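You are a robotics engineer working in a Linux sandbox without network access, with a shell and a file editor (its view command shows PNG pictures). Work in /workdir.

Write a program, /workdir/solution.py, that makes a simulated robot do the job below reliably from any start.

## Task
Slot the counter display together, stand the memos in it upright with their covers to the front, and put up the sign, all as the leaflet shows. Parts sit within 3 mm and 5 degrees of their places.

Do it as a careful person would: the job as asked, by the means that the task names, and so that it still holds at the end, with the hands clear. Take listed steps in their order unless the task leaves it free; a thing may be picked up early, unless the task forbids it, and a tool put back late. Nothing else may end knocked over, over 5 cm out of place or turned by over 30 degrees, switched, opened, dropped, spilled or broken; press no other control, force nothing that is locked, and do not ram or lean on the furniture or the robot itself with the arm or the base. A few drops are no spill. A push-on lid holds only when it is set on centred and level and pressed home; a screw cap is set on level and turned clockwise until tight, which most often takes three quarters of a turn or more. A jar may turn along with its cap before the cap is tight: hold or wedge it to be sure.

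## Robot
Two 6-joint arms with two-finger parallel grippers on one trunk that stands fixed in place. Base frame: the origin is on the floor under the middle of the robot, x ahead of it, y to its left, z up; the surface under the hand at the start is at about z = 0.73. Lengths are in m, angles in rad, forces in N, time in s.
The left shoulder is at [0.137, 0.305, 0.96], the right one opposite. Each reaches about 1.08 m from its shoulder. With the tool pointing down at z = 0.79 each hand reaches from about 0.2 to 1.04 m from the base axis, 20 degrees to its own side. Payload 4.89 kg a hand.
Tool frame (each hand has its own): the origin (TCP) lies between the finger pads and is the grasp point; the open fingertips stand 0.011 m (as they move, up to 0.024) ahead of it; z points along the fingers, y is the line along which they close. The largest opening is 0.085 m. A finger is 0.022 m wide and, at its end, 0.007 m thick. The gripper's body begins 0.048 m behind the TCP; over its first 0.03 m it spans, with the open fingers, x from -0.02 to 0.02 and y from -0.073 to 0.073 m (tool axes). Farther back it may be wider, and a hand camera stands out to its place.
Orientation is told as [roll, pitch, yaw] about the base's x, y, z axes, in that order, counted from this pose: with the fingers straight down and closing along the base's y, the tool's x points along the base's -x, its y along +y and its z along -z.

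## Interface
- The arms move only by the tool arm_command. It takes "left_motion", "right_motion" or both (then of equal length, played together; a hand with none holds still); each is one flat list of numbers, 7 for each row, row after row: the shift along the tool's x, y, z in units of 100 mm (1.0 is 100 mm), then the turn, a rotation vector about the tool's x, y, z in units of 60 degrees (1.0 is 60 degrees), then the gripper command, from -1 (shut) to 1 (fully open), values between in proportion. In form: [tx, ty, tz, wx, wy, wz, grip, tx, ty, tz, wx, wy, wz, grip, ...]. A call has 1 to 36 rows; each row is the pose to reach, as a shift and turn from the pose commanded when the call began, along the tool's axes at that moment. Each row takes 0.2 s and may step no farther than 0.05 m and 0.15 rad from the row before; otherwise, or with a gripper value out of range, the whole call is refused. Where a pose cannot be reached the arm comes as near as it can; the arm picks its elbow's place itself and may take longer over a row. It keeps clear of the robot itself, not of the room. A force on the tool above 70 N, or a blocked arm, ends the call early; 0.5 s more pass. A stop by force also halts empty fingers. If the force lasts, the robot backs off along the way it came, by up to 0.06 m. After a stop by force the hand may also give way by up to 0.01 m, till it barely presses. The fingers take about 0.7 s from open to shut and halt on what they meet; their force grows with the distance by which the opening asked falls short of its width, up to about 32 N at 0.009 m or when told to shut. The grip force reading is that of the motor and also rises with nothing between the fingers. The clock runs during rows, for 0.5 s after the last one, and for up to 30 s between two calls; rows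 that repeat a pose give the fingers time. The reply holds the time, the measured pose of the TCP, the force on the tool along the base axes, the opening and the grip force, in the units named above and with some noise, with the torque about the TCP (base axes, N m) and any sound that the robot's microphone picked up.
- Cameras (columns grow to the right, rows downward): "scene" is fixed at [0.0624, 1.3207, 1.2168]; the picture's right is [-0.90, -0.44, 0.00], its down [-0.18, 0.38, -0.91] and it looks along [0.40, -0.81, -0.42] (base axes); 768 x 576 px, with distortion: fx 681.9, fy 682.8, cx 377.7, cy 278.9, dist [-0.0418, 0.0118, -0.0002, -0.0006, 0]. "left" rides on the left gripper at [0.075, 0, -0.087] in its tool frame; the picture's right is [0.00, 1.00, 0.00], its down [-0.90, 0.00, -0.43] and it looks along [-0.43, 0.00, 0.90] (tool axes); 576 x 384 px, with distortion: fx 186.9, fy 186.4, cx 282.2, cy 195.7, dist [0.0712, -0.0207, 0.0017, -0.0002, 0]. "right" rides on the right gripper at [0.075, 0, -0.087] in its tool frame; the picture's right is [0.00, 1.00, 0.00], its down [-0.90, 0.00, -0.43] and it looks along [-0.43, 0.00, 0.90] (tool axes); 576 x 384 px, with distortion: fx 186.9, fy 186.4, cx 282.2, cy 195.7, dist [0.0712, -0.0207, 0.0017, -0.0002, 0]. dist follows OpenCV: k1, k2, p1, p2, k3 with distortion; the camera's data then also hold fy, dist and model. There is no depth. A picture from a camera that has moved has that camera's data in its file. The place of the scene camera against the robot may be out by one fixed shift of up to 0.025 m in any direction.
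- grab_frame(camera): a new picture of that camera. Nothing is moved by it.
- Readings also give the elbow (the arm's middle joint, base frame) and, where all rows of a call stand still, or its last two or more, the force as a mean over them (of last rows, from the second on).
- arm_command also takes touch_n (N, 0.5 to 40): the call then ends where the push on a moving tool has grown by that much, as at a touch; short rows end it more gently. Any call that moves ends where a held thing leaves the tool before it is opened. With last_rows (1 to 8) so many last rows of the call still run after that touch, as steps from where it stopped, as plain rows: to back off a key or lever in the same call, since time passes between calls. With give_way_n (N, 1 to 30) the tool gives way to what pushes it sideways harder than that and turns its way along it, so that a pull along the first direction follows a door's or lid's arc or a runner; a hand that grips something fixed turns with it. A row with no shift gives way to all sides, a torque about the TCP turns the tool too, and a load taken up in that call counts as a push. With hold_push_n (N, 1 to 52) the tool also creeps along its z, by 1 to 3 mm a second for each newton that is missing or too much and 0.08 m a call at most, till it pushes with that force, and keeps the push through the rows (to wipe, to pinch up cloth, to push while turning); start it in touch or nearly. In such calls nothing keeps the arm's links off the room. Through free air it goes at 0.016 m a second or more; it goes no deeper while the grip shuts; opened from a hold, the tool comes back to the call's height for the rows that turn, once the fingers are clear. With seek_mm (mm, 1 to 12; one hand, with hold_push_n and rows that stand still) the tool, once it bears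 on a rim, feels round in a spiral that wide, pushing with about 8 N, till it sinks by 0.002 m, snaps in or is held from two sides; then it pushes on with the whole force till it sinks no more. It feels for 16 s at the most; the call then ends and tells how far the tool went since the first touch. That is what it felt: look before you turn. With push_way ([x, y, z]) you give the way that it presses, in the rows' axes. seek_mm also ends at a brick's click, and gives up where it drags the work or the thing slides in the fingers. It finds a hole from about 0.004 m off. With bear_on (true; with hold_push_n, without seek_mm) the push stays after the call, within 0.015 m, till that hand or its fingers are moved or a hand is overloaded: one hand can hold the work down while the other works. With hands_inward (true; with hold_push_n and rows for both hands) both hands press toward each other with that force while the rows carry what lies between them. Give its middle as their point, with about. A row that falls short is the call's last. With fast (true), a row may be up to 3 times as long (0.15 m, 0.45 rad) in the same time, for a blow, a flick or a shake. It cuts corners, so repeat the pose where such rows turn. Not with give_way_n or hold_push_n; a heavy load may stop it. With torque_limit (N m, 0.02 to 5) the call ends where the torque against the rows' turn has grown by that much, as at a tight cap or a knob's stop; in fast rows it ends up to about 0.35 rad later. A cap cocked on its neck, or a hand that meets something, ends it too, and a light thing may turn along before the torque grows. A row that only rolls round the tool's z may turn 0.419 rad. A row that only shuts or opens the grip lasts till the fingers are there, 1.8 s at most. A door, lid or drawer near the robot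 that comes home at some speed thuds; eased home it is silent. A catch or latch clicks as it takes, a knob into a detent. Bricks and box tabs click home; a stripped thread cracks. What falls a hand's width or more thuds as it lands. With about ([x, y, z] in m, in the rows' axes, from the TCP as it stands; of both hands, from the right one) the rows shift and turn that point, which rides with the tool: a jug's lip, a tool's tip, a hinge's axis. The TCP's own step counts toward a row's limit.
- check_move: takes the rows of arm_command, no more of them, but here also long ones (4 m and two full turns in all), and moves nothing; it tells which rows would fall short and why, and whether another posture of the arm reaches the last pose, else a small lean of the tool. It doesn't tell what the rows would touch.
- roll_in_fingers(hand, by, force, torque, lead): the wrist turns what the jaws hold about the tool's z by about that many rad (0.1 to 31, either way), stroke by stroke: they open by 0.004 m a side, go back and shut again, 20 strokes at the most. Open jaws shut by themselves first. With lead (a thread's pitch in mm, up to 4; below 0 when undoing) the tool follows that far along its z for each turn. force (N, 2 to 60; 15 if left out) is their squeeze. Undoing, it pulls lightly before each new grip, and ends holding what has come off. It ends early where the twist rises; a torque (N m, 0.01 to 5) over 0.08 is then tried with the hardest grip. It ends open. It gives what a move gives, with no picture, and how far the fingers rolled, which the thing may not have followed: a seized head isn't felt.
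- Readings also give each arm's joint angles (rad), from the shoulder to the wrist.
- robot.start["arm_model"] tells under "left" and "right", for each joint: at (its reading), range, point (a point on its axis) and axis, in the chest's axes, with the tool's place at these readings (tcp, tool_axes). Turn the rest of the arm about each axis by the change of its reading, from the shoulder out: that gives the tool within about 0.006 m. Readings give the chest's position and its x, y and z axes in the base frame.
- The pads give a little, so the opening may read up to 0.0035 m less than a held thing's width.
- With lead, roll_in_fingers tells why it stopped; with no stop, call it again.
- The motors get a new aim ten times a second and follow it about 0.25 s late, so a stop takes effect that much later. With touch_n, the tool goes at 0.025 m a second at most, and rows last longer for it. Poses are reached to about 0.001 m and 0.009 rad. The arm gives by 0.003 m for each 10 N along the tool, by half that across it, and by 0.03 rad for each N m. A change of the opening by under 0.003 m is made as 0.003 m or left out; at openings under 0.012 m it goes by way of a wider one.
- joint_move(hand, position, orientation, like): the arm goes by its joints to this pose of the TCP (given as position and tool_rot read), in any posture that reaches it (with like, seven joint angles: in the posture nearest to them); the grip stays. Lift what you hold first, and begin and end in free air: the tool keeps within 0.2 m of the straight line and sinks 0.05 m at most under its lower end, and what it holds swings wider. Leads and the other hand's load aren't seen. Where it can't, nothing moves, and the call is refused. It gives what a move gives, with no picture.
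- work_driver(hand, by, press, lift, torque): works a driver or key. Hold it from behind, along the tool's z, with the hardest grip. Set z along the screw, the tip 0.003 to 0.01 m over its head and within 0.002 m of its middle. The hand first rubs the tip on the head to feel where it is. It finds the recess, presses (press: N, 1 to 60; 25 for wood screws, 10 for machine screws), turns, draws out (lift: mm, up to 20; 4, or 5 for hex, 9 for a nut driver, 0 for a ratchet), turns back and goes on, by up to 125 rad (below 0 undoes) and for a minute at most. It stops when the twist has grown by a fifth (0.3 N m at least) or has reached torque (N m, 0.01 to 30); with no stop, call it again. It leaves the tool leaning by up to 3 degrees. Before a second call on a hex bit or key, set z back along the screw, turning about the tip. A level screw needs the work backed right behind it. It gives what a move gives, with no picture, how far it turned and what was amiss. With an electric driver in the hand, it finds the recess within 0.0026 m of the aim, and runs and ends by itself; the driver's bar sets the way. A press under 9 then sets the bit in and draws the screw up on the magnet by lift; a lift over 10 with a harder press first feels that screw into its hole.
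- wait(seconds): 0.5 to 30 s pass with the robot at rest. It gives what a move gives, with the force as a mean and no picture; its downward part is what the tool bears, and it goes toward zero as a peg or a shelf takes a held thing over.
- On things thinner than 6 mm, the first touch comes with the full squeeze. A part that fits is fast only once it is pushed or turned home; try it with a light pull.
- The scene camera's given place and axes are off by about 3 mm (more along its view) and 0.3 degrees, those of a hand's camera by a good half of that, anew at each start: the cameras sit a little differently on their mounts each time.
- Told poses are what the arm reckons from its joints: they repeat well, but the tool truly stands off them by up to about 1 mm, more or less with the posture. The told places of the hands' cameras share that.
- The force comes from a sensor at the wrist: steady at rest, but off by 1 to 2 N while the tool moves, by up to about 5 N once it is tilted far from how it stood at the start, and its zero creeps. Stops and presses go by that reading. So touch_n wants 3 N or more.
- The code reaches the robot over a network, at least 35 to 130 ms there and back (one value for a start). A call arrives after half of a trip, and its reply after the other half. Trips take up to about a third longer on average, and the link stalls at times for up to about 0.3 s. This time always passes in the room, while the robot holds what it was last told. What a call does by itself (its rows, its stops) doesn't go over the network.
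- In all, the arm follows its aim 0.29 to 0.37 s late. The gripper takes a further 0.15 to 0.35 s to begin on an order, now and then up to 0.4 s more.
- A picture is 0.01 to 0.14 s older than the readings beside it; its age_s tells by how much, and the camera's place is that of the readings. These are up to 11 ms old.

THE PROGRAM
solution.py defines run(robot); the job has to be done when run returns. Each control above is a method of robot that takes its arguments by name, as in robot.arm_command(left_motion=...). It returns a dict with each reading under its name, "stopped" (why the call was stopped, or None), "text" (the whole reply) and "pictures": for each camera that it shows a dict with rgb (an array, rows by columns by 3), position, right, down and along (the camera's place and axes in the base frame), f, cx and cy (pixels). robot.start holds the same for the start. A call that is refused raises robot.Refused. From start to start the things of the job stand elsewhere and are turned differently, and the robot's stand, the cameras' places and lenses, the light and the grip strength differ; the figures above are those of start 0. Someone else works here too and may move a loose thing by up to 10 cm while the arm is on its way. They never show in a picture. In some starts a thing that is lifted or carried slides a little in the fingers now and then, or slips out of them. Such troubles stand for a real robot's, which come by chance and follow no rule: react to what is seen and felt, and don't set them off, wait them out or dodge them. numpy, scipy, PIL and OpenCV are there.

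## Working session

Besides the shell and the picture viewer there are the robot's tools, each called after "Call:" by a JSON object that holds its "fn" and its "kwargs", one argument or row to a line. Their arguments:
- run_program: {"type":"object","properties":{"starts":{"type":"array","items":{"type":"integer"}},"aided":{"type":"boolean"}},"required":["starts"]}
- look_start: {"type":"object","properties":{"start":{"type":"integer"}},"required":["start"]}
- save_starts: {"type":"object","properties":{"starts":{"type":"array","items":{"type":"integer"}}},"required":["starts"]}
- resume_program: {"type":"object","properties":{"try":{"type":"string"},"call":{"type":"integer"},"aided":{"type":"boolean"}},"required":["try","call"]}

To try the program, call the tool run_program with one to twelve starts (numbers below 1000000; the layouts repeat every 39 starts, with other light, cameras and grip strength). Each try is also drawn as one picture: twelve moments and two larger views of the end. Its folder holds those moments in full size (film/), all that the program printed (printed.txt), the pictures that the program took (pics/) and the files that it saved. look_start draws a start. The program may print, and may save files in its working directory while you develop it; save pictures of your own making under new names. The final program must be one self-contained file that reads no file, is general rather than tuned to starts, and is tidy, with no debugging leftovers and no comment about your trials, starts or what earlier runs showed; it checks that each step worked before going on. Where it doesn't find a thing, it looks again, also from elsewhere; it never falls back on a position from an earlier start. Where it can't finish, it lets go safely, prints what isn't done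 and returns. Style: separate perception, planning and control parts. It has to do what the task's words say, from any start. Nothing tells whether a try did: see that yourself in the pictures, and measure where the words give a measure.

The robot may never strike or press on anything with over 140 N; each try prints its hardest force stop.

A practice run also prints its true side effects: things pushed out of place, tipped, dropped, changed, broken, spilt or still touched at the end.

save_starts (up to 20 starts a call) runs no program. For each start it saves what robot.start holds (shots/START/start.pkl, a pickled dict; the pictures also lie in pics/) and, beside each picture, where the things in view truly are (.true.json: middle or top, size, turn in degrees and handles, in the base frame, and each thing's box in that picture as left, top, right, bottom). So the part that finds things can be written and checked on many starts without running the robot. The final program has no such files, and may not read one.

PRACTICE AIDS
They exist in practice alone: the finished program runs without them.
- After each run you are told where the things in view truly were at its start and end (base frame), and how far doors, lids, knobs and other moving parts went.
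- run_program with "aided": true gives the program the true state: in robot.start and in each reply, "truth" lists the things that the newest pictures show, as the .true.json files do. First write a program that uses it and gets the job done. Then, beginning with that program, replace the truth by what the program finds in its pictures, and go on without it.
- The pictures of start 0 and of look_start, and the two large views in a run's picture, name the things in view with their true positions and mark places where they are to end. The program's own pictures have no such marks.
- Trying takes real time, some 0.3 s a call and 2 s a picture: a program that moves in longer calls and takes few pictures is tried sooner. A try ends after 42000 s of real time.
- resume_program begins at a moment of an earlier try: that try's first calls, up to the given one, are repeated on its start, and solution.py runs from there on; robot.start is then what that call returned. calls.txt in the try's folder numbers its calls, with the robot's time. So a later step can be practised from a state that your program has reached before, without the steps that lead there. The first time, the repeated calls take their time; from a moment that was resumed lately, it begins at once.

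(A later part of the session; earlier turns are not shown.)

View /workdir/v/a.png

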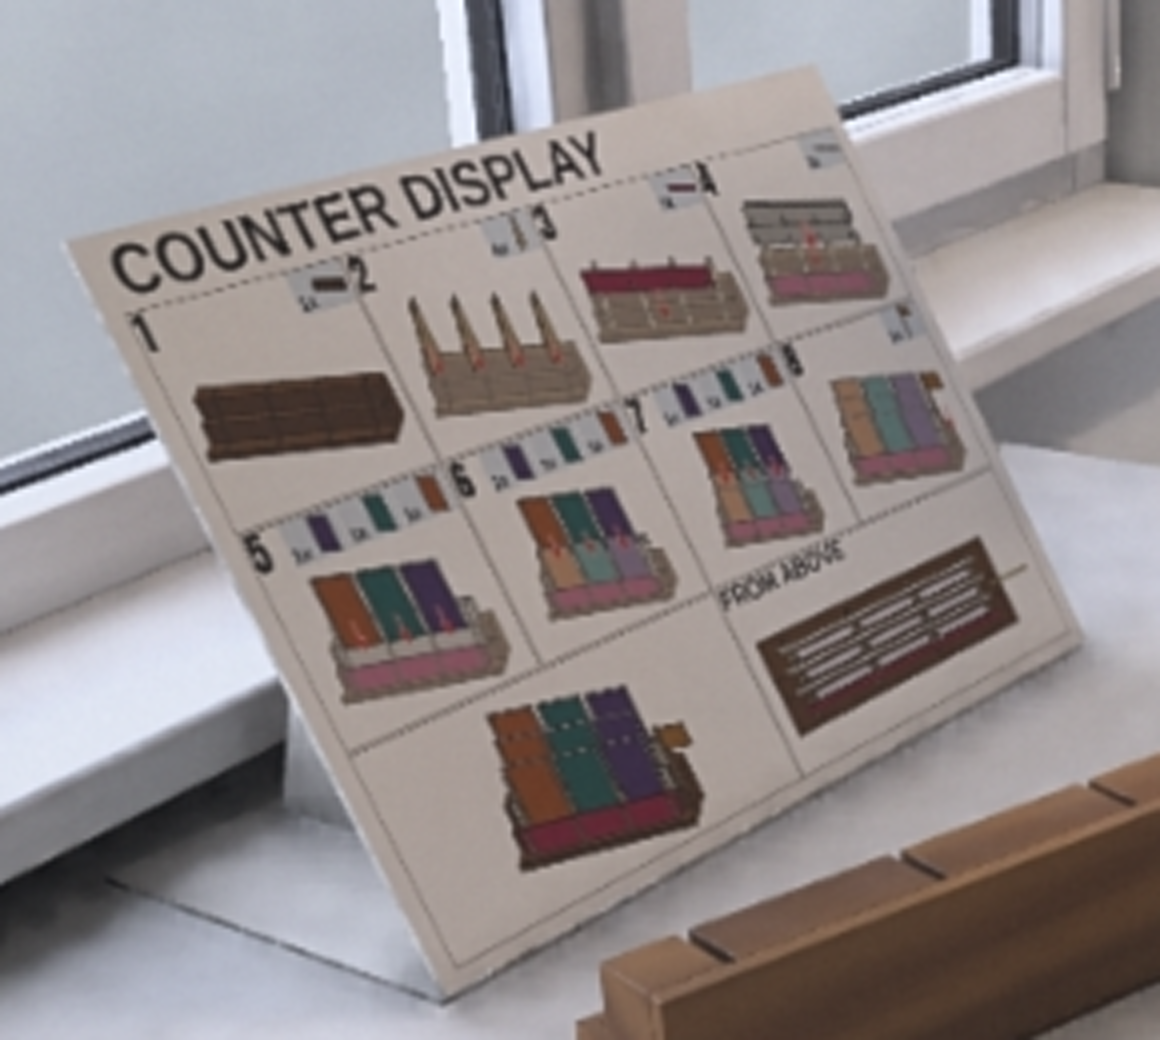

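View /workdir/v/b.png

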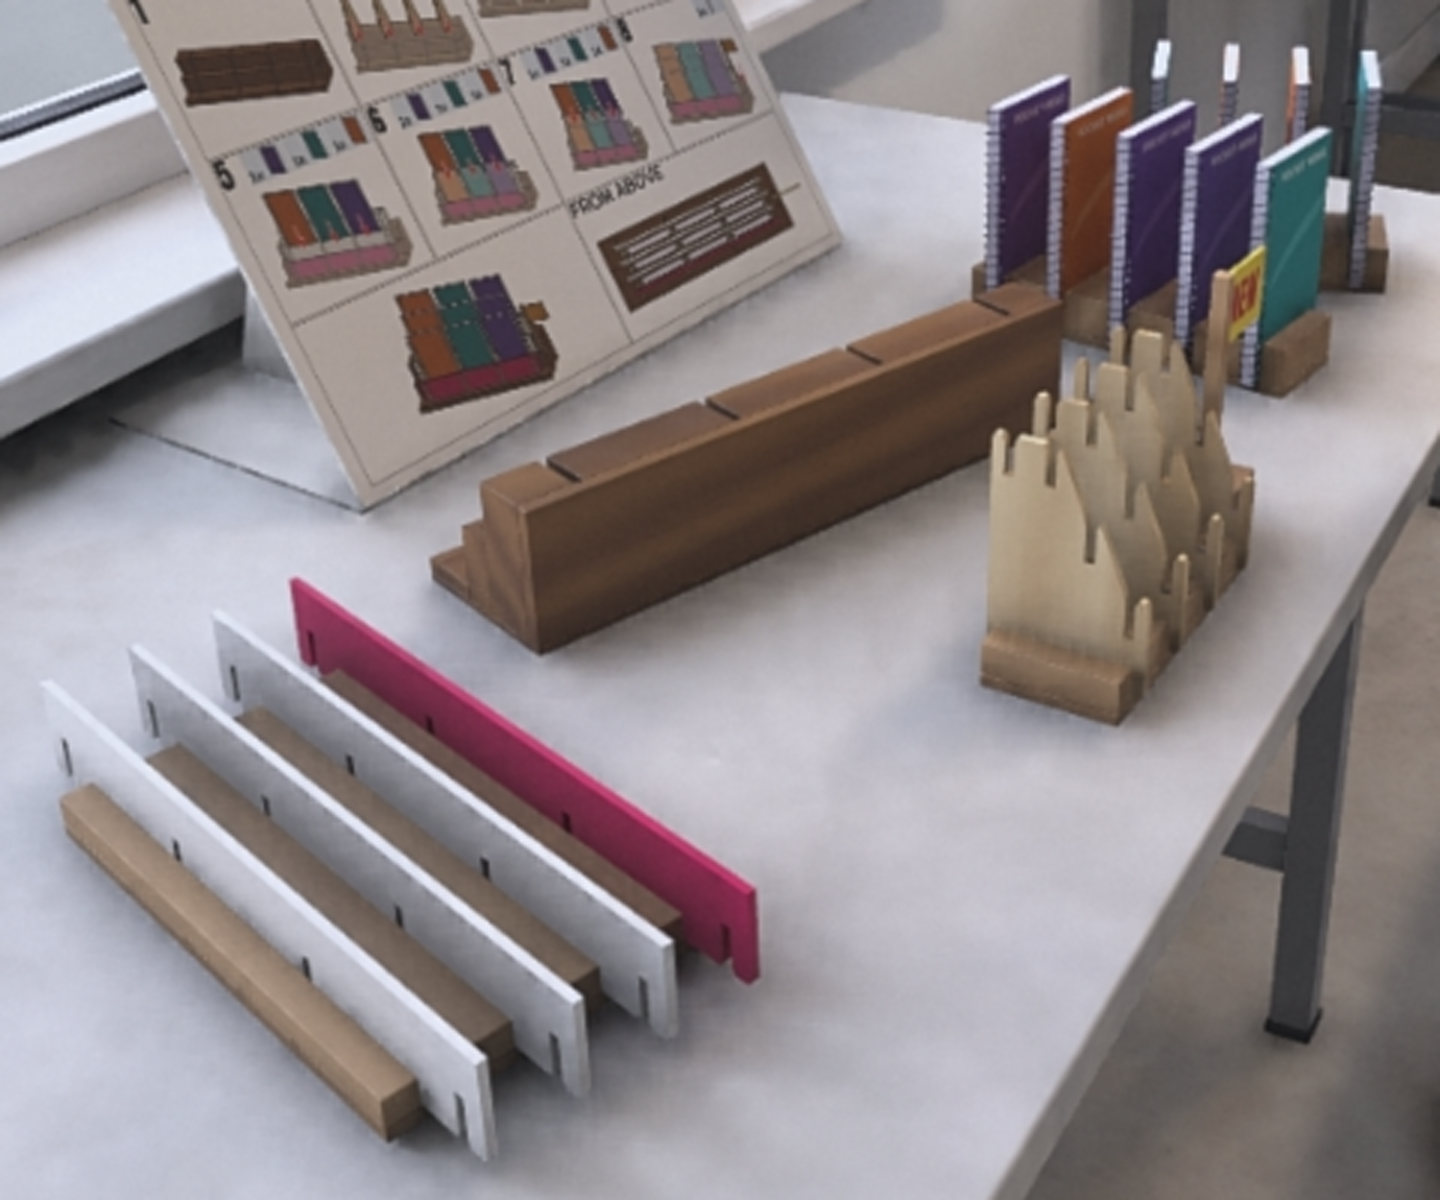

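View /workdir/v/sheet0.jpg

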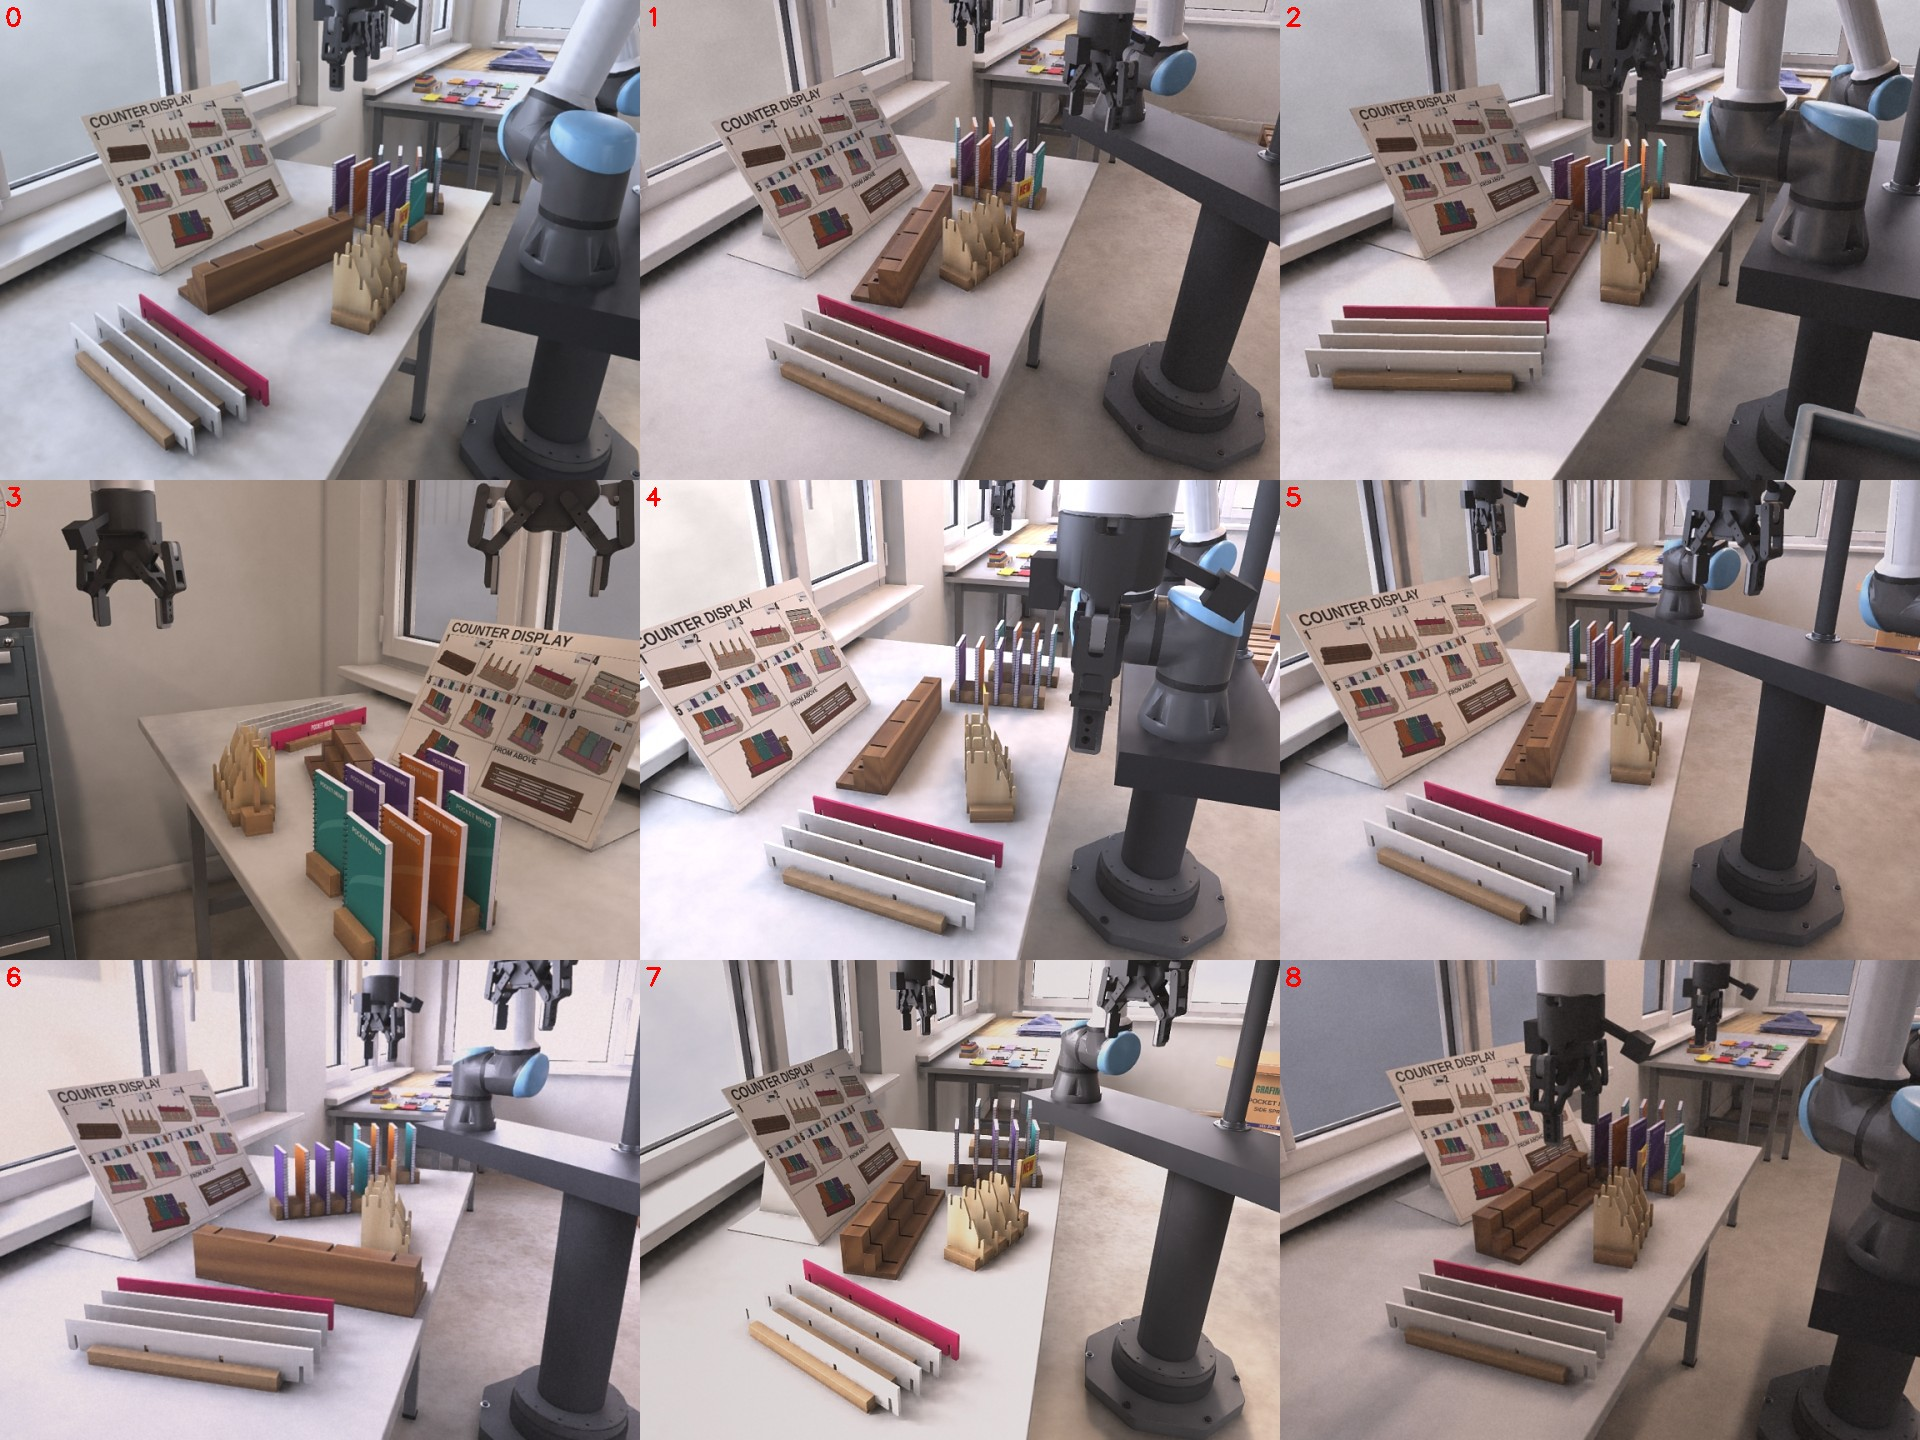

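View /workdir/v/sheet1.jpg

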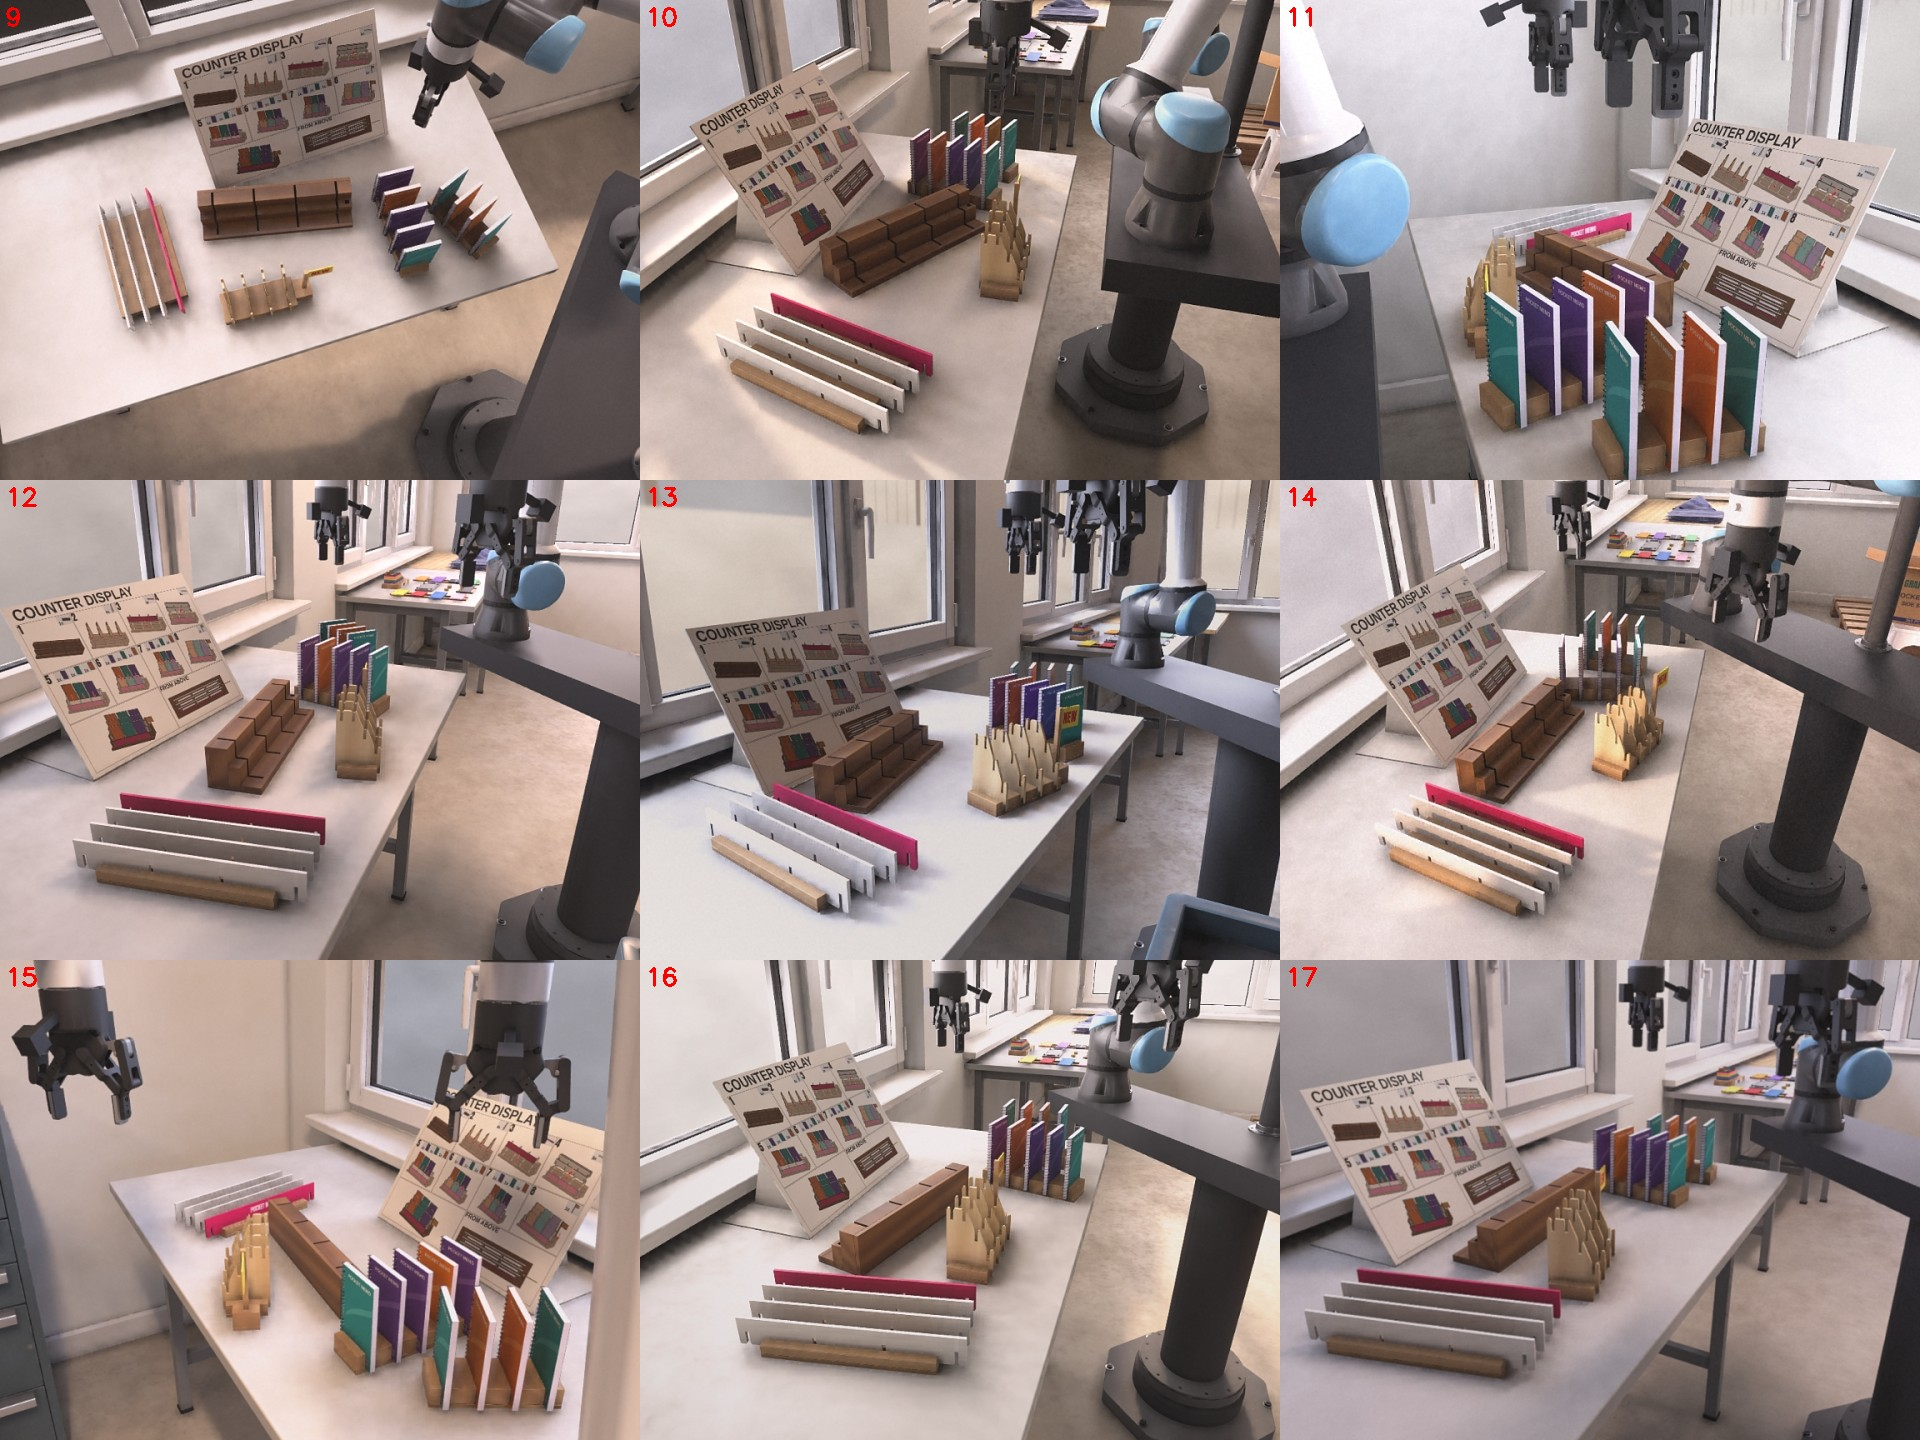

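View /workdir/v/sheet2.jpg

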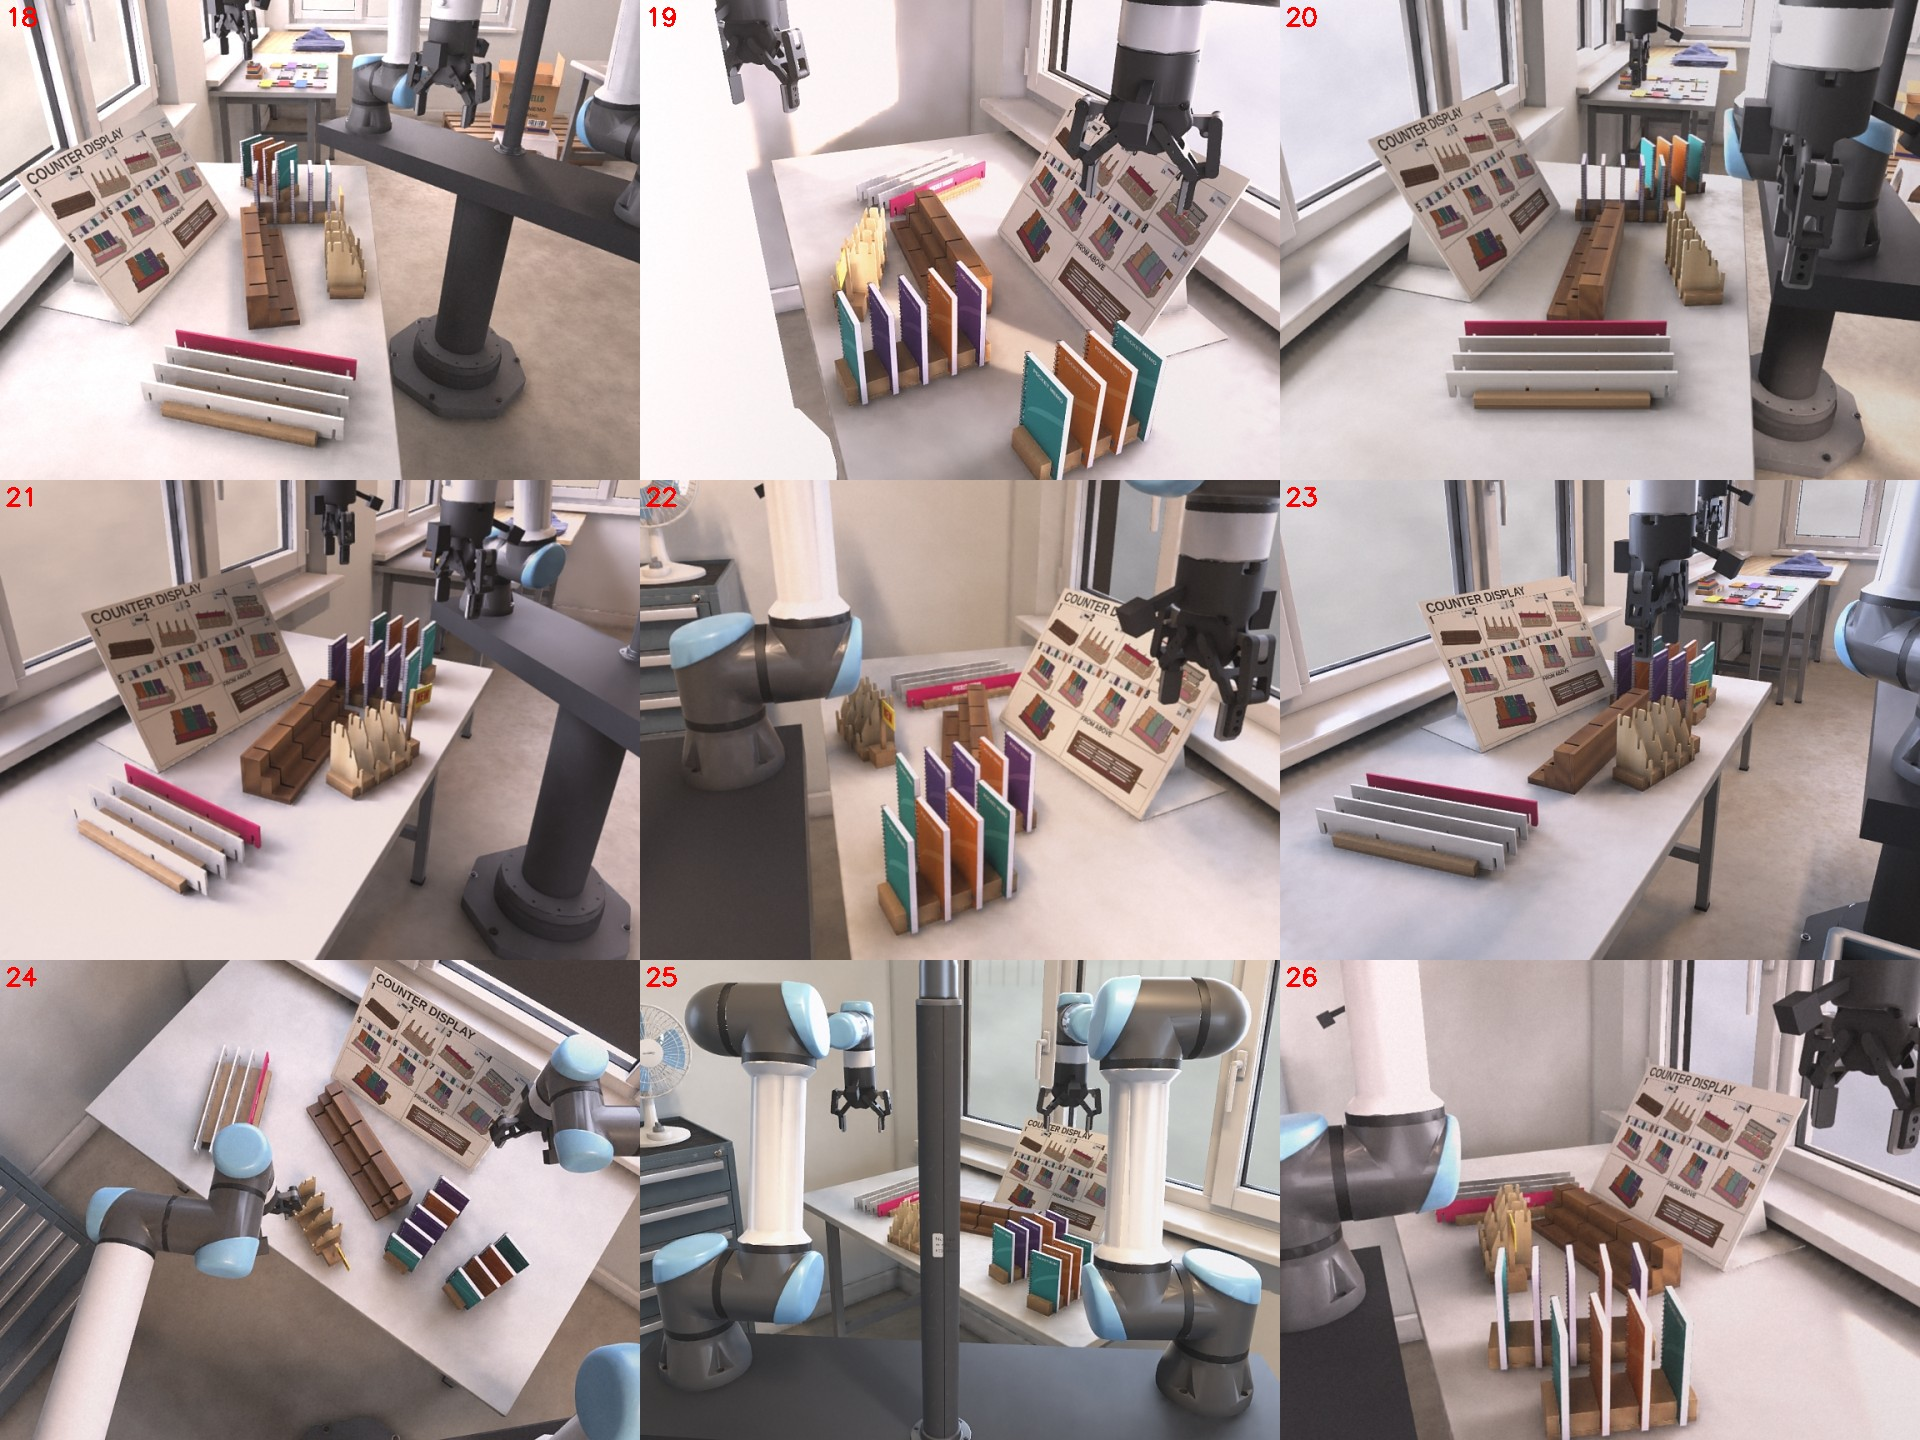

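```bash
cd /workdir; cat > tr.py <<'E'
import json,glob,pickle,numpy as np
def things(i):
    out=[]
    for c in ('scene','left','right'):
        for t in json.load(open(f'shots/{i}/pics/000_{c}.true.json'))['things']:
            if not any(o['name']==t['name'] and o['centre']==t['centre'] for o in out): out.append(t)
    return out
if __name__=='__main__':
  names=set()
  for i in range(40):
    T=things(i); s=pickle.load(open(f'shots/{i}/start.pkl','rb'))
    names|={(t['name'],tuple(t['size'])) for t in T}
    def f(n):
        L=[t for t in T if t['name']==n]
        if not L: return '-'
        c=np.mean([t['centre'] for t in L],0)
        return f"{len(L)}x({c[0]:.2f},{c[1]:.2f}) {sorted(set(int(t['yaw']) for t in L))}"
    print(i,'z',[t['foot_top_z'][0] for t in T if t['name']=='display base'],'B',f('display base'),'U',f('slotted upright'),'N',f('name rail'),'M',f('pocket memo'),[ (t['name'],t['centre'],t['yaw']) for t in T if t['name'] not in('display base','slotted upright','name rail','slotted rail','pocket memo')],'L',np.round(s['left_position'],2),'R',np.round(s['right_position'],2))
  print(names)
E
python3 tr.py
```

```text
0 z [0.73] B 1x(0.53,0.55) [69] U 4x(0.33,0.57) [-92] N 1x(0.50,0.81) [-18] M 7x(0.42,0.22) [-99, -72] [] L [0.42 0.5  1.07] R [0.56 0.04 1.04]
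1 z [0.73] B 1x(0.83,-0.04) [53] U 4x(0.72,0.05) [-153] N 1x(0.93,0.20) [-50] M 7x(0.54,-0.25) [-136, -110] [] L [0.58 0.13 1.01] R [ 0.6  -0.28  1.06]
2 z [0.73] B 1x(0.49,0.55) [-78] U 4x(0.34,0.55) [-81] N 1x(0.51,0.82) [24] M 7x(0.51,0.22) [-96, -63] [] L [0.21 0.91 1.08] R [0.56 0.06 1.06]
3 z [0.73] B 1x(0.77,0.09) [-152] U 4x(0.68,0.23) [-142] N 1x(1.05,0.22) [-25] M 7x(0.51,-0.05) [-135, -132] [] L [0.53 0.3  1.03] R [ 0.53 -0.18  1.08]
4 z [0.73] B 1x(0.56,0.52) [93] U 4x(0.36,0.63) [-72] N 1x(0.44,0.78) [-4] M 7x(0.40,0.22) [-88, -85] [] L [0.21 0.92 1.04] R [0.47 0.07 1.07]
5 z [0.73] B 1x(0.76,0.04) [53] U 4x(0.66,0.20) [-133] N 1x(0.94,0.28) [-59] M 7x(0.48,-0.11) [-139, -133] [] L [0.65 0.37 1.06] R [ 0.7  -0.33  1.04]
6 z [0.73] B 1x(0.86,0.18) [-47] U 4x(0.69,0.13) [-127] N 1x(1.00,0.23) [-38] M 7x(0.59,-0.16) [-113, -99] [] L [0.52 0.21 1.09] R [ 0.54 -0.16  1.03]
7 z [0.73] B 1x(0.83,-0.06) [-134] U 4x(0.73,0.07) [-159] N 1x(0.98,0.16) [-68] M 7x(0.49,-0.20) [-128, -123] [] L [0.53 0.17 1.09] R [ 0.61 -0.39  1.04]
8 z [0.73] B 1x(0.64,0.43) [-91] U 4x(0.47,0.45) [-81] N 1x(0.53,0.68) [8] M 7x(0.56,0.14) [-94, -75] [] L [0.47 0.65 1.  ] R [0.47 0.04 1.01]
9 z [0.73] B 1x(0.79,-0.14) [-147] U 4x(0.72,0.05) [-138] N 1x(0.95,0.05) [-42] M 7x(0.47,-0.26) [-137, -113] [] L [0.42 0.55 1.12] R [ 0.56 -0.33  1.08]
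10 z [0.73] B 1x(0.52,0.52) [-121] U 4x(0.33,0.54) [-87] N 1x(0.52,0.79) [-12] M 7x(0.48,0.22) [-101, -100] [] L [0.36 0.49 1.03] R [0.47 0.08 1.03]
11 z [0.73] B 1x(0.48,0.51) [-74] U 4x(0.33,0.46) [-102] N 1x(0.57,0.76) [25] M 7x(0.40,0.18) [-94, -76] [] L [0.44 0.52 1.06] R [0.38 0.07 1.08]
12 z [0.73] B 1x(0.82,-0.13) [-126] U 4x(0.68,-0.03) [-120] N 1x(0.96,0.10) [-34] M 7x(0.57,-0.33) [-173, -144] [] L [0.55 0.09 1.04] R [ 0.56 -0.45  1.02]
13 z [0.73] B 1x(0.87,0.05) [-125] U 4x(0.69,0.21) [-154] N 1x(0.97,0.27) [-54] M 7x(0.52,-0.07) [-152, -121] [] L [0.65 0.35 1.09] R [ 0.54 -0.16  1.08]
14 z [0.73] B 1x(0.81,-0.11) [-143] U 4x(0.65,0.01) [-153] N 1x(0.94,0.09) [-56] M 7x(0.52,-0.27) [-137, -121] [] L [0.54 0.14 1.01] R [ 0.55 -0.4   1.02]
15 z [0.73] B 1x(0.87,0.03) [39] U 4x(0.76,0.13) [-159] N 1x(1.03,0.20) [-31] M 7x(0.66,-0.18) [-166, -137] [] L [0.6  0.27 1.06] R [ 0.68 -0.23  1.05]
16 z [0.73] B 1x(0.82,-0.05) [33] U 4x(0.74,0.10) [-133] N 1x(0.93,0.15) [-33] M 7x(0.47,-0.15) [-146, -138] [] L [0.53 0.19 1.08] R [ 0.59 -0.33  0.99]
17 z [0.73] B 1x(0.85,-0.11) [48] U 4x(0.80,0.07) [-118] N 1x(0.99,0.13) [-27] M 7x(0.55,-0.27) [-141, -131] [] L [0.53 0.18 1.04] R [ 0.56 -0.34  1.03]
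18 z [0.73] B 1x(0.76,-0.05) [-123] U 4x(0.65,0.05) [-131] N 1x(0.92,0.15) [-55] M 7x(0.54,-0.26) [-172, -130] [] L [0.54 0.16 1.06] R [ 0.59 -0.37  1.1 ]
19 z [0.73] B 1x(0.76,-0.07) [-137] U 4x(0.66,0.02) [-156] N 1x(1.01,0.04) [-19] M 7x(0.49,-0.26) [-130, -128] [] L [0.55 0.08 1.07] R [ 0.55 -0.41  1.03]
20 z [0.73] B 1x(0.48,0.51) [95] U 4x(0.30,0.50) [-72] N 1x(0.46,0.73) [13] M 7x(0.42,0.17) [-79, -60] [] L [0.21 0.91 1.01] R [0.46 0.09 1.01]
21 z [0.73] B 1x(0.74,0.06) [-131] U 4x(0.65,0.17) [-155] N 1x(0.97,0.19) [-51] M 7x(0.49,-0.13) [-138, -135] [] L [0.53 0.18 1.03] R [ 0.59 -0.2   1.03]
22 z [0.73] B 1x(0.46,0.50) [-104] U 4x(0.28,0.59) [-76] N 1x(0.53,0.75) [9] M 7x(0.35,0.19) [-82, -78] [] L [0.21 0.92 1.08] R [0.56 0.02 1.  ]
23 z [0.73] B 1x(0.63,0.46) [91] U 4x(0.50,0.48) [-106] N 1x(0.72,0.75) [10] M 7x(0.58,0.18) [-94, -90] [] L [0.43 0.66 1.01] R [0.56 0.02 1.07]
24 z [0.73] B 1x(0.81,-0.10) [-159] U 4x(0.66,0.02) [-160] N 1x(0.96,0.12) [-20] M 7x(0.54,-0.25) [-154, -140] [] L [0.58 0.13 1.07] R [ 0.68 -0.38  1.03]
25 z [0.73] B 1x(0.85,-0.07) [-113] U 4x(0.73,0.15) [-130] N 1x(1.03,0.19) [-37] M 7x(0.54,-0.18) [-143, -129] [] L [0.67 0.26 1.08] R [ 0.62 -0.23  1.1 ]
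26 z [0.73] B 1x(0.51,0.54) [-79] U 4x(0.36,0.57) [-97] N 1x(0.42,0.75) [-5] M 7x(0.36,0.23) [-107, -102] [] L [0.21 0.91 1.  ] R [0.56 0.05 1.06]
27 z [0.73] B 1x(0.55,0.42) [-115] U 4x(0.37,0.39) [-88] N 1x(0.50,0.67) [-18] M 7x(0.48,0.12) [-95, -89] [] L [0.42 0.56 1.03] R [0.47 0.07 1.05]
28 z [0.73] B 1x(0.58,0.53) [-97] U 4x(0.38,0.58) [-93] N 1x(0.47,0.74) [5] M 7x(0.49,0.21) [-94, -66] [] L [0.35 0.89 1.01] R [0.56 0.02 1.02]
29 z [0.73] B 1x(0.81,-0.08) [-129] U 4x(0.69,0.03) [-161] N 1x(1.01,0.04) [-36] M 7x(0.53,-0.28) [-132, -116] [] L [0.64 0.18 1.  ] R [ 0.57 -0.32  1.08]
30 z [0.73] B 1x(0.57,0.51) [125] U 4x(0.36,0.48) [-88] N 1x(0.52,0.74) [20] M 7x(0.51,0.18) [-116, -106] [] L [0.31 0.78 1.04] R [0.47 0.07 1.04]
31 z [0.73] B 1x(0.47,0.60) [-116] U 4x(0.29,0.61) [-93] N 1x(0.52,0.84) [1] M 7x(0.37,0.27) [-101, -87] [] L [0.21 0.93 1.02] R [0.56 0.01 1.09]
32 z [0.73] B 1x(0.81,-0.17) [63] U 4x(0.73,0.04) [-136] N 1x(0.94,0.01) [-39] M 7x(0.47,-0.29) [-160, -123] [] L [0.59 0.09 1.05] R [ 0.54 -0.41  1.08]
33 z [0.73] B 1x(0.78,-0.01) [56] U 4x(0.71,0.11) [-141] N 1x(0.91,0.22) [-62] M 7x(0.52,-0.19) [-142, -130] [] L [0.65 0.2  1.06] R [ 0.51 -0.24  1.06]
34 z [0.73] B 1x(0.82,-0.14) [-154] U 4x(0.72,0.03) [-135] N 1x(1.03,0.06) [-23] M 7x(0.56,-0.33) [-155, -129] [] L [0.54 0.14 1.06] R [ 0.52 -0.4   1.09]
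35 z [0.73] B 1x(0.74,0.12) [35] U 4x(0.70,0.28) [-126] N 1x(0.88,0.33) [-50] M 7x(0.48,-0.03) [-143, -122] [] L [0.51 0.38 1.06] R [ 0.55 -0.1   1.02]
36 z [0.73] B 1x(0.78,-0.07) [-161] U 4x(0.67,0.07) [-143] N 1x(1.01,0.09) [-16] M 7x(0.52,-0.24) [-138, -128] [] L [0.58 0.18 1.03] R [ 0.54 -0.27  1.1 ]
37 z [0.73] B 1x(0.78,0.11) [57] U 4x(0.73,0.27) [-145] N 1x(0.94,0.31) [-57] M 7x(0.51,-0.05) [-136, -114] [] L [0.55 0.37 1.03] R [ 0.55 -0.1   1.03]
38 z [0.73] B 1x(0.56,0.44) [-110] U 4x(0.39,0.45) [-87] N 1x(0.57,0.69) [5] M 7x(0.48,0.12) [-122, -81] [] L [0.32 0.79 1.05] R [0.56 0.01 1.01]
39 z [0.73] B 1x(0.53,0.55) [69] U 4x(0.33,0.58) [-92] N 1x(0.50,0.81) [-18] M 7x(0.42,0.22) [-99, -72] [] L [0.42 0.5  1.05] R [0.47 0.07 1.06]
{('slotted upright', (0.004, 0.073, 0.106)), ('pocket memo', (0.081, 0.008, 0.127)), ('name rail', (0.288, 0.004, 0.04)), ('display base', (0.328, 0.089, 0.072)), ('slotted rail', (0.288, 0.004, 0.04))}
```

```bash
cd /workdir
cat > lib0.py <<'E'
import numpy as np, time, pickle
from scipy.spatial.transform import Rotation as Rot
R0=np.diag([-1.,1,-1])
def rpy2R(r): return Rot.from_euler('xyz',r).as_matrix()@R0
def R2rpy(R): return Rot.from_matrix(R@R0.T).as_euler('xyz')
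def Rz(a): return Rot.from_euler('z',a).as_matrix()
def Ry(a): return Rot.from_euler('y',a).as_matrix()
def Rx(a): return Rot.from_euler('x',a).as_matrix()
CAMP=np.array([0.075,0,-0.087])
class A:
    def __init__(s,robot):
        s.r=robot; s.last=robot.start; s.g={'left':1,'right':1}
    def pose(s,h): return np.array(s.last[h+'_position']),rpy2R(s.last[h+'_tool_rot'])
    def move(s,h,p,R,g=None,step=0.045,hold=0,**kw):
        if g is None: g=s.g[h]
        s.g[h]=g
        while True:
            p0,Ra=s.pose(h)
            d=Ra.T@(np.array(p)-p0); w=Rot.from_matrix(Ra.T@R).as_rotvec()
            n=max(1,int(np.ceil(max(np.linalg.norm(d)/step,np.linalg.norm(w)/0.14))))
            rows=[]
            for i in list(range(1,min(n,36)+1))+[n]*hold: rows+=list(d*i/n*10)+list(w*i/n/np.radians(60))+[g]
            t=time.time()
            s.last=s.r.arm_command(**{h+'_motion':[float(x) for x in rows]},**kw)
            if s.last['stopped']: print('STOP',s.last['stopped'])
            if n<=36 or s.last['stopped']: return s.last
    def look(s,h,target,dist,yaw,pitch=0.):
        R=Rz(yaw)@Ry(pitch)@R0
        al=R@np.array([-0.43,0,0.903])
        p=np.array(target)-al*dist-R@CAMP
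        r=s.move(h,p,R)
        print('look',np.round(p,3),np.round(s.pose(h)[0]-p,4),list(r.get('pictures',{}).keys()))
        if h not in r.get('pictures',{}): s.r.grab_frame(camera=h)
E
cat lib0.py > solution.py; cat >> solution.py <<'E'
def run(robot):
    a=A(robot)
    print([ (t['name'],t['centre']) for t in robot.start['truth']] if isinstance(robot.start.get('truth'),list) else robot.start.get('truth'))
    print(dir(robot))
    h='left'
    a.look(h,[0.50,0.55,0.77],0.3,0)
    print(a.last['text'])
    a.look(h,[0.335,0.55,0.8],0.22,0)
    a.look(h,[0.335,0.55,0.8],0.22,np.pi/2)
    a.look(h,[0.50,0.55,0.77],0.25,np.pi/2)
    a.look(h,[0.50,0.55,0.77],0.25,np.pi*0.9)
    a.look(h,[0.50,0.85,0.77],0.25,np.pi/2)
    a.look(h,[0.45,0.25,0.85],0.25,0)
    r=robot.grab_frame(camera='scene'); print(r.keys()); print(r['text'])
E
```

```text
(no output)
```

Call:
{"fn": "run_program", "kwargs": {
  "starts": [10],
  "aided": true
}}

```text
start 10: the program ran to its end; ended at 17 s after 15 calls; force stops 0; side effects: none; picture: runs/003_start10/film.png
truly, at the start (base frame, m): display base middle [0.516, 0.52, 0.766], turned -121.0 degrees; slotted upright middle [0.327, 0.602, 0.789], turned -87.0 degrees; slotted upright middle [0.329, 0.562, 0.789], turned -87.0 degrees; slotted upright middle [0.331, 0.522, 0.789], turned -87.0 degrees; slotted upright middle [0.333, 0.482, 0.789], turned -87.0 degrees; name rail middle [0.519, 0.791, 0.756], turned -12.0 degrees; slotted rail middle [0.526, 0.826, 0.756], turned -12.0 degrees; slotted rail middle [0.534, 0.861, 0.756], turned -12.0 degrees; slotted rail middle [0.542, 0.896, 0.756], turned -12.0 degrees; pocket memo middle [0.539, 0.273, 0.799], turned -100.0 degrees; pocket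 memo middle [0.404, 0.148, 0.799], turned -101.0 degrees; pocket memo middle [0.457, 0.287, 0.799], turned -100.0 degrees; pocket memo middle [0.486, 0.132, 0.799], turned -101.0 degrees; pocket memo middle [0.415, 0.294, 0.799], turned -100.0 degrees; pocket memo middle [0.581, 0.265, 0.799], turned -100.0 degrees; pocket memo middle [0.445, 0.14, 0.799], turned -101.0 degrees
truly, at the end (base frame, m): display base middle [0.516, 0.52, 0.766], turned -121.0 degrees; slotted upright middle [0.327, 0.602, 0.789], turned -87.0 degrees; slotted upright middle [0.329, 0.562, 0.789], turned -87.0 degrees; slotted upright middle [0.331, 0.522, 0.789], turned -87.0 degrees; slotted upright middle [0.333, 0.482, 0.789], turned -87.0 degrees; name rail middle [0.519, 0.791, 0.756], turned -12.0 degrees; slotted rail middle [0.526, 0.826, 0.756], turned -12.0 degrees; slotted rail middle [0.534, 0.861, 0.756], turned -12.0 degrees; slotted rail middle [0.542, 0.896, 0.756], turned -12.0 degrees; pocket memo middle [0.539, 0.273, 0.799], turned -100.0 degrees; pocket memo middle [0.404, 0.148, 0.799], turned -101.0 degrees; pocket memo middle [0.457, 0.287, 0.799], turned -100.0 degrees; pocket memo middle [0.486, 0.132, 0.799], turned -101.0 degrees; pocket memo middle [0.415, 0.294, 0.799], turned -100.0 degrees; pocket memo middle [0.581, 0.265, 0.799], turned -100.0 degrees; pocket memo middle [0.445, 0.14, 0.799], turned -101.0 degrees
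[('display base', [0.516, 0.52, 0.766]), ('slotted upright', [0.327, 0.602, 0.789]), ('slotted upright', [0.329, 0.562, 0.789]), ('slotted upright', [0.331, 0.522, 0.789]), ('slotted upright', [0.333, 0.482, 0.789]), ('name rail', [0.519, 0.791, 0.756]), ('slotted rail', [0.526, 0.826, 0.756]), ('slotted rail', [0.534, 0.861, 0.756]), ('slotted rail', [0.542, 0.896, 0.756]), ('pocket memo', [0.539, 0.273, 0.799]), ('pocket memo', [0.404, 0.148, 0.799]), ('pocket memo', [0.457, 0.287, 0.799]), ('pocket memo', [0.486, 0.132, 0.799]), ('pocket memo', [0.415, 0.294, 0.799]), ('pocket memo', [0.581, 0.265, 0.799]), ('pocket memo', [0.445, 0.14, 0.799])]
['Refused', '__class__', '__copy__', '__deepcopy__', '__delattr__', '__dict__', '__dir__', '__doc__', '__eq__', '__firstlineno__', '__format__', '__ge__', '__getattr__', '__getattribute__', '__getstate__', '__gt__', '__hash__', '__init__', '__init_subclass__', '__le__', '__lt__', '__module__', '__ne__', '__new__', '__reduce__', '__reduce_ex__', '__repr__', '__setattr__', '__sizeof__', '__static_attributes__', '__str__', '__subclasshook__', '__weakref__', '_answer', '_n', 'start']
look [0.446 0.55  0.954] [ 0.0002 -0.0005  0.0001] []
clock: 1.5
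left_position: [0.4462, 0.5495, 0.954]
left_tool_rot: [-0.002, 0.0, 0.0]
left_force: [-0.3, -0.2, -0.4]
left_torque: [0.05, -0.05, 0.0]
left_grip_width: 0.0851
left_finger_force: 0.0
left_joint angles: [-0.66, -0.145, 0.0, 2.206, 2.061, 1.569, -0.66]
left_elbow: [0.016, 0.377, 1.3812]
right_position: [0.4675, 0.0806, 1.0302]
right_tool_rot: [0.0, 0.0, 0.0]
right_force: [0.2, 0.8, -0.3]
right_torque: [-0.11, 0.02, 0.01]
right_grip_width: 0.0851
right_finger_force: 0.1
right_joint angles: [0.679, 0.358, 0.0, 1.433, 1.792, 1.571, 0.679]
right_elbow: [0.1719, -0.3211, 1.3581]
left joints allow a turn about the tool's z of: [2.269, -3.665]
chest position: [0.0001, 0.0002, 0.96]
chest axes: [[1.0, -0.0001, 0.0], [0.0001, 1.0, 0.0], [0.0, 0.0, 1.0]]
look [0.315 0.55  0.912] [ 0.      0.0008 -0.0002] []
look [0.335 0.53  0.912] [-0.0004 -0.0002  0.    ] []
look [0.5   0.518 0.909] [0.0005 0.0001 0.0001] []
look [0.531 0.54  0.909] [-0.0004  0.0005  0.0005] []
look [0.5   0.817 0.909] [ 0.0003  0.0002 -0.0004] []
look [0.418 0.25  0.989] [ 0.0015 -0.0003 -0.0004] []
dict_keys(['stopped', 'text', 'taken', 'truth', 'pictures'])
taken
```

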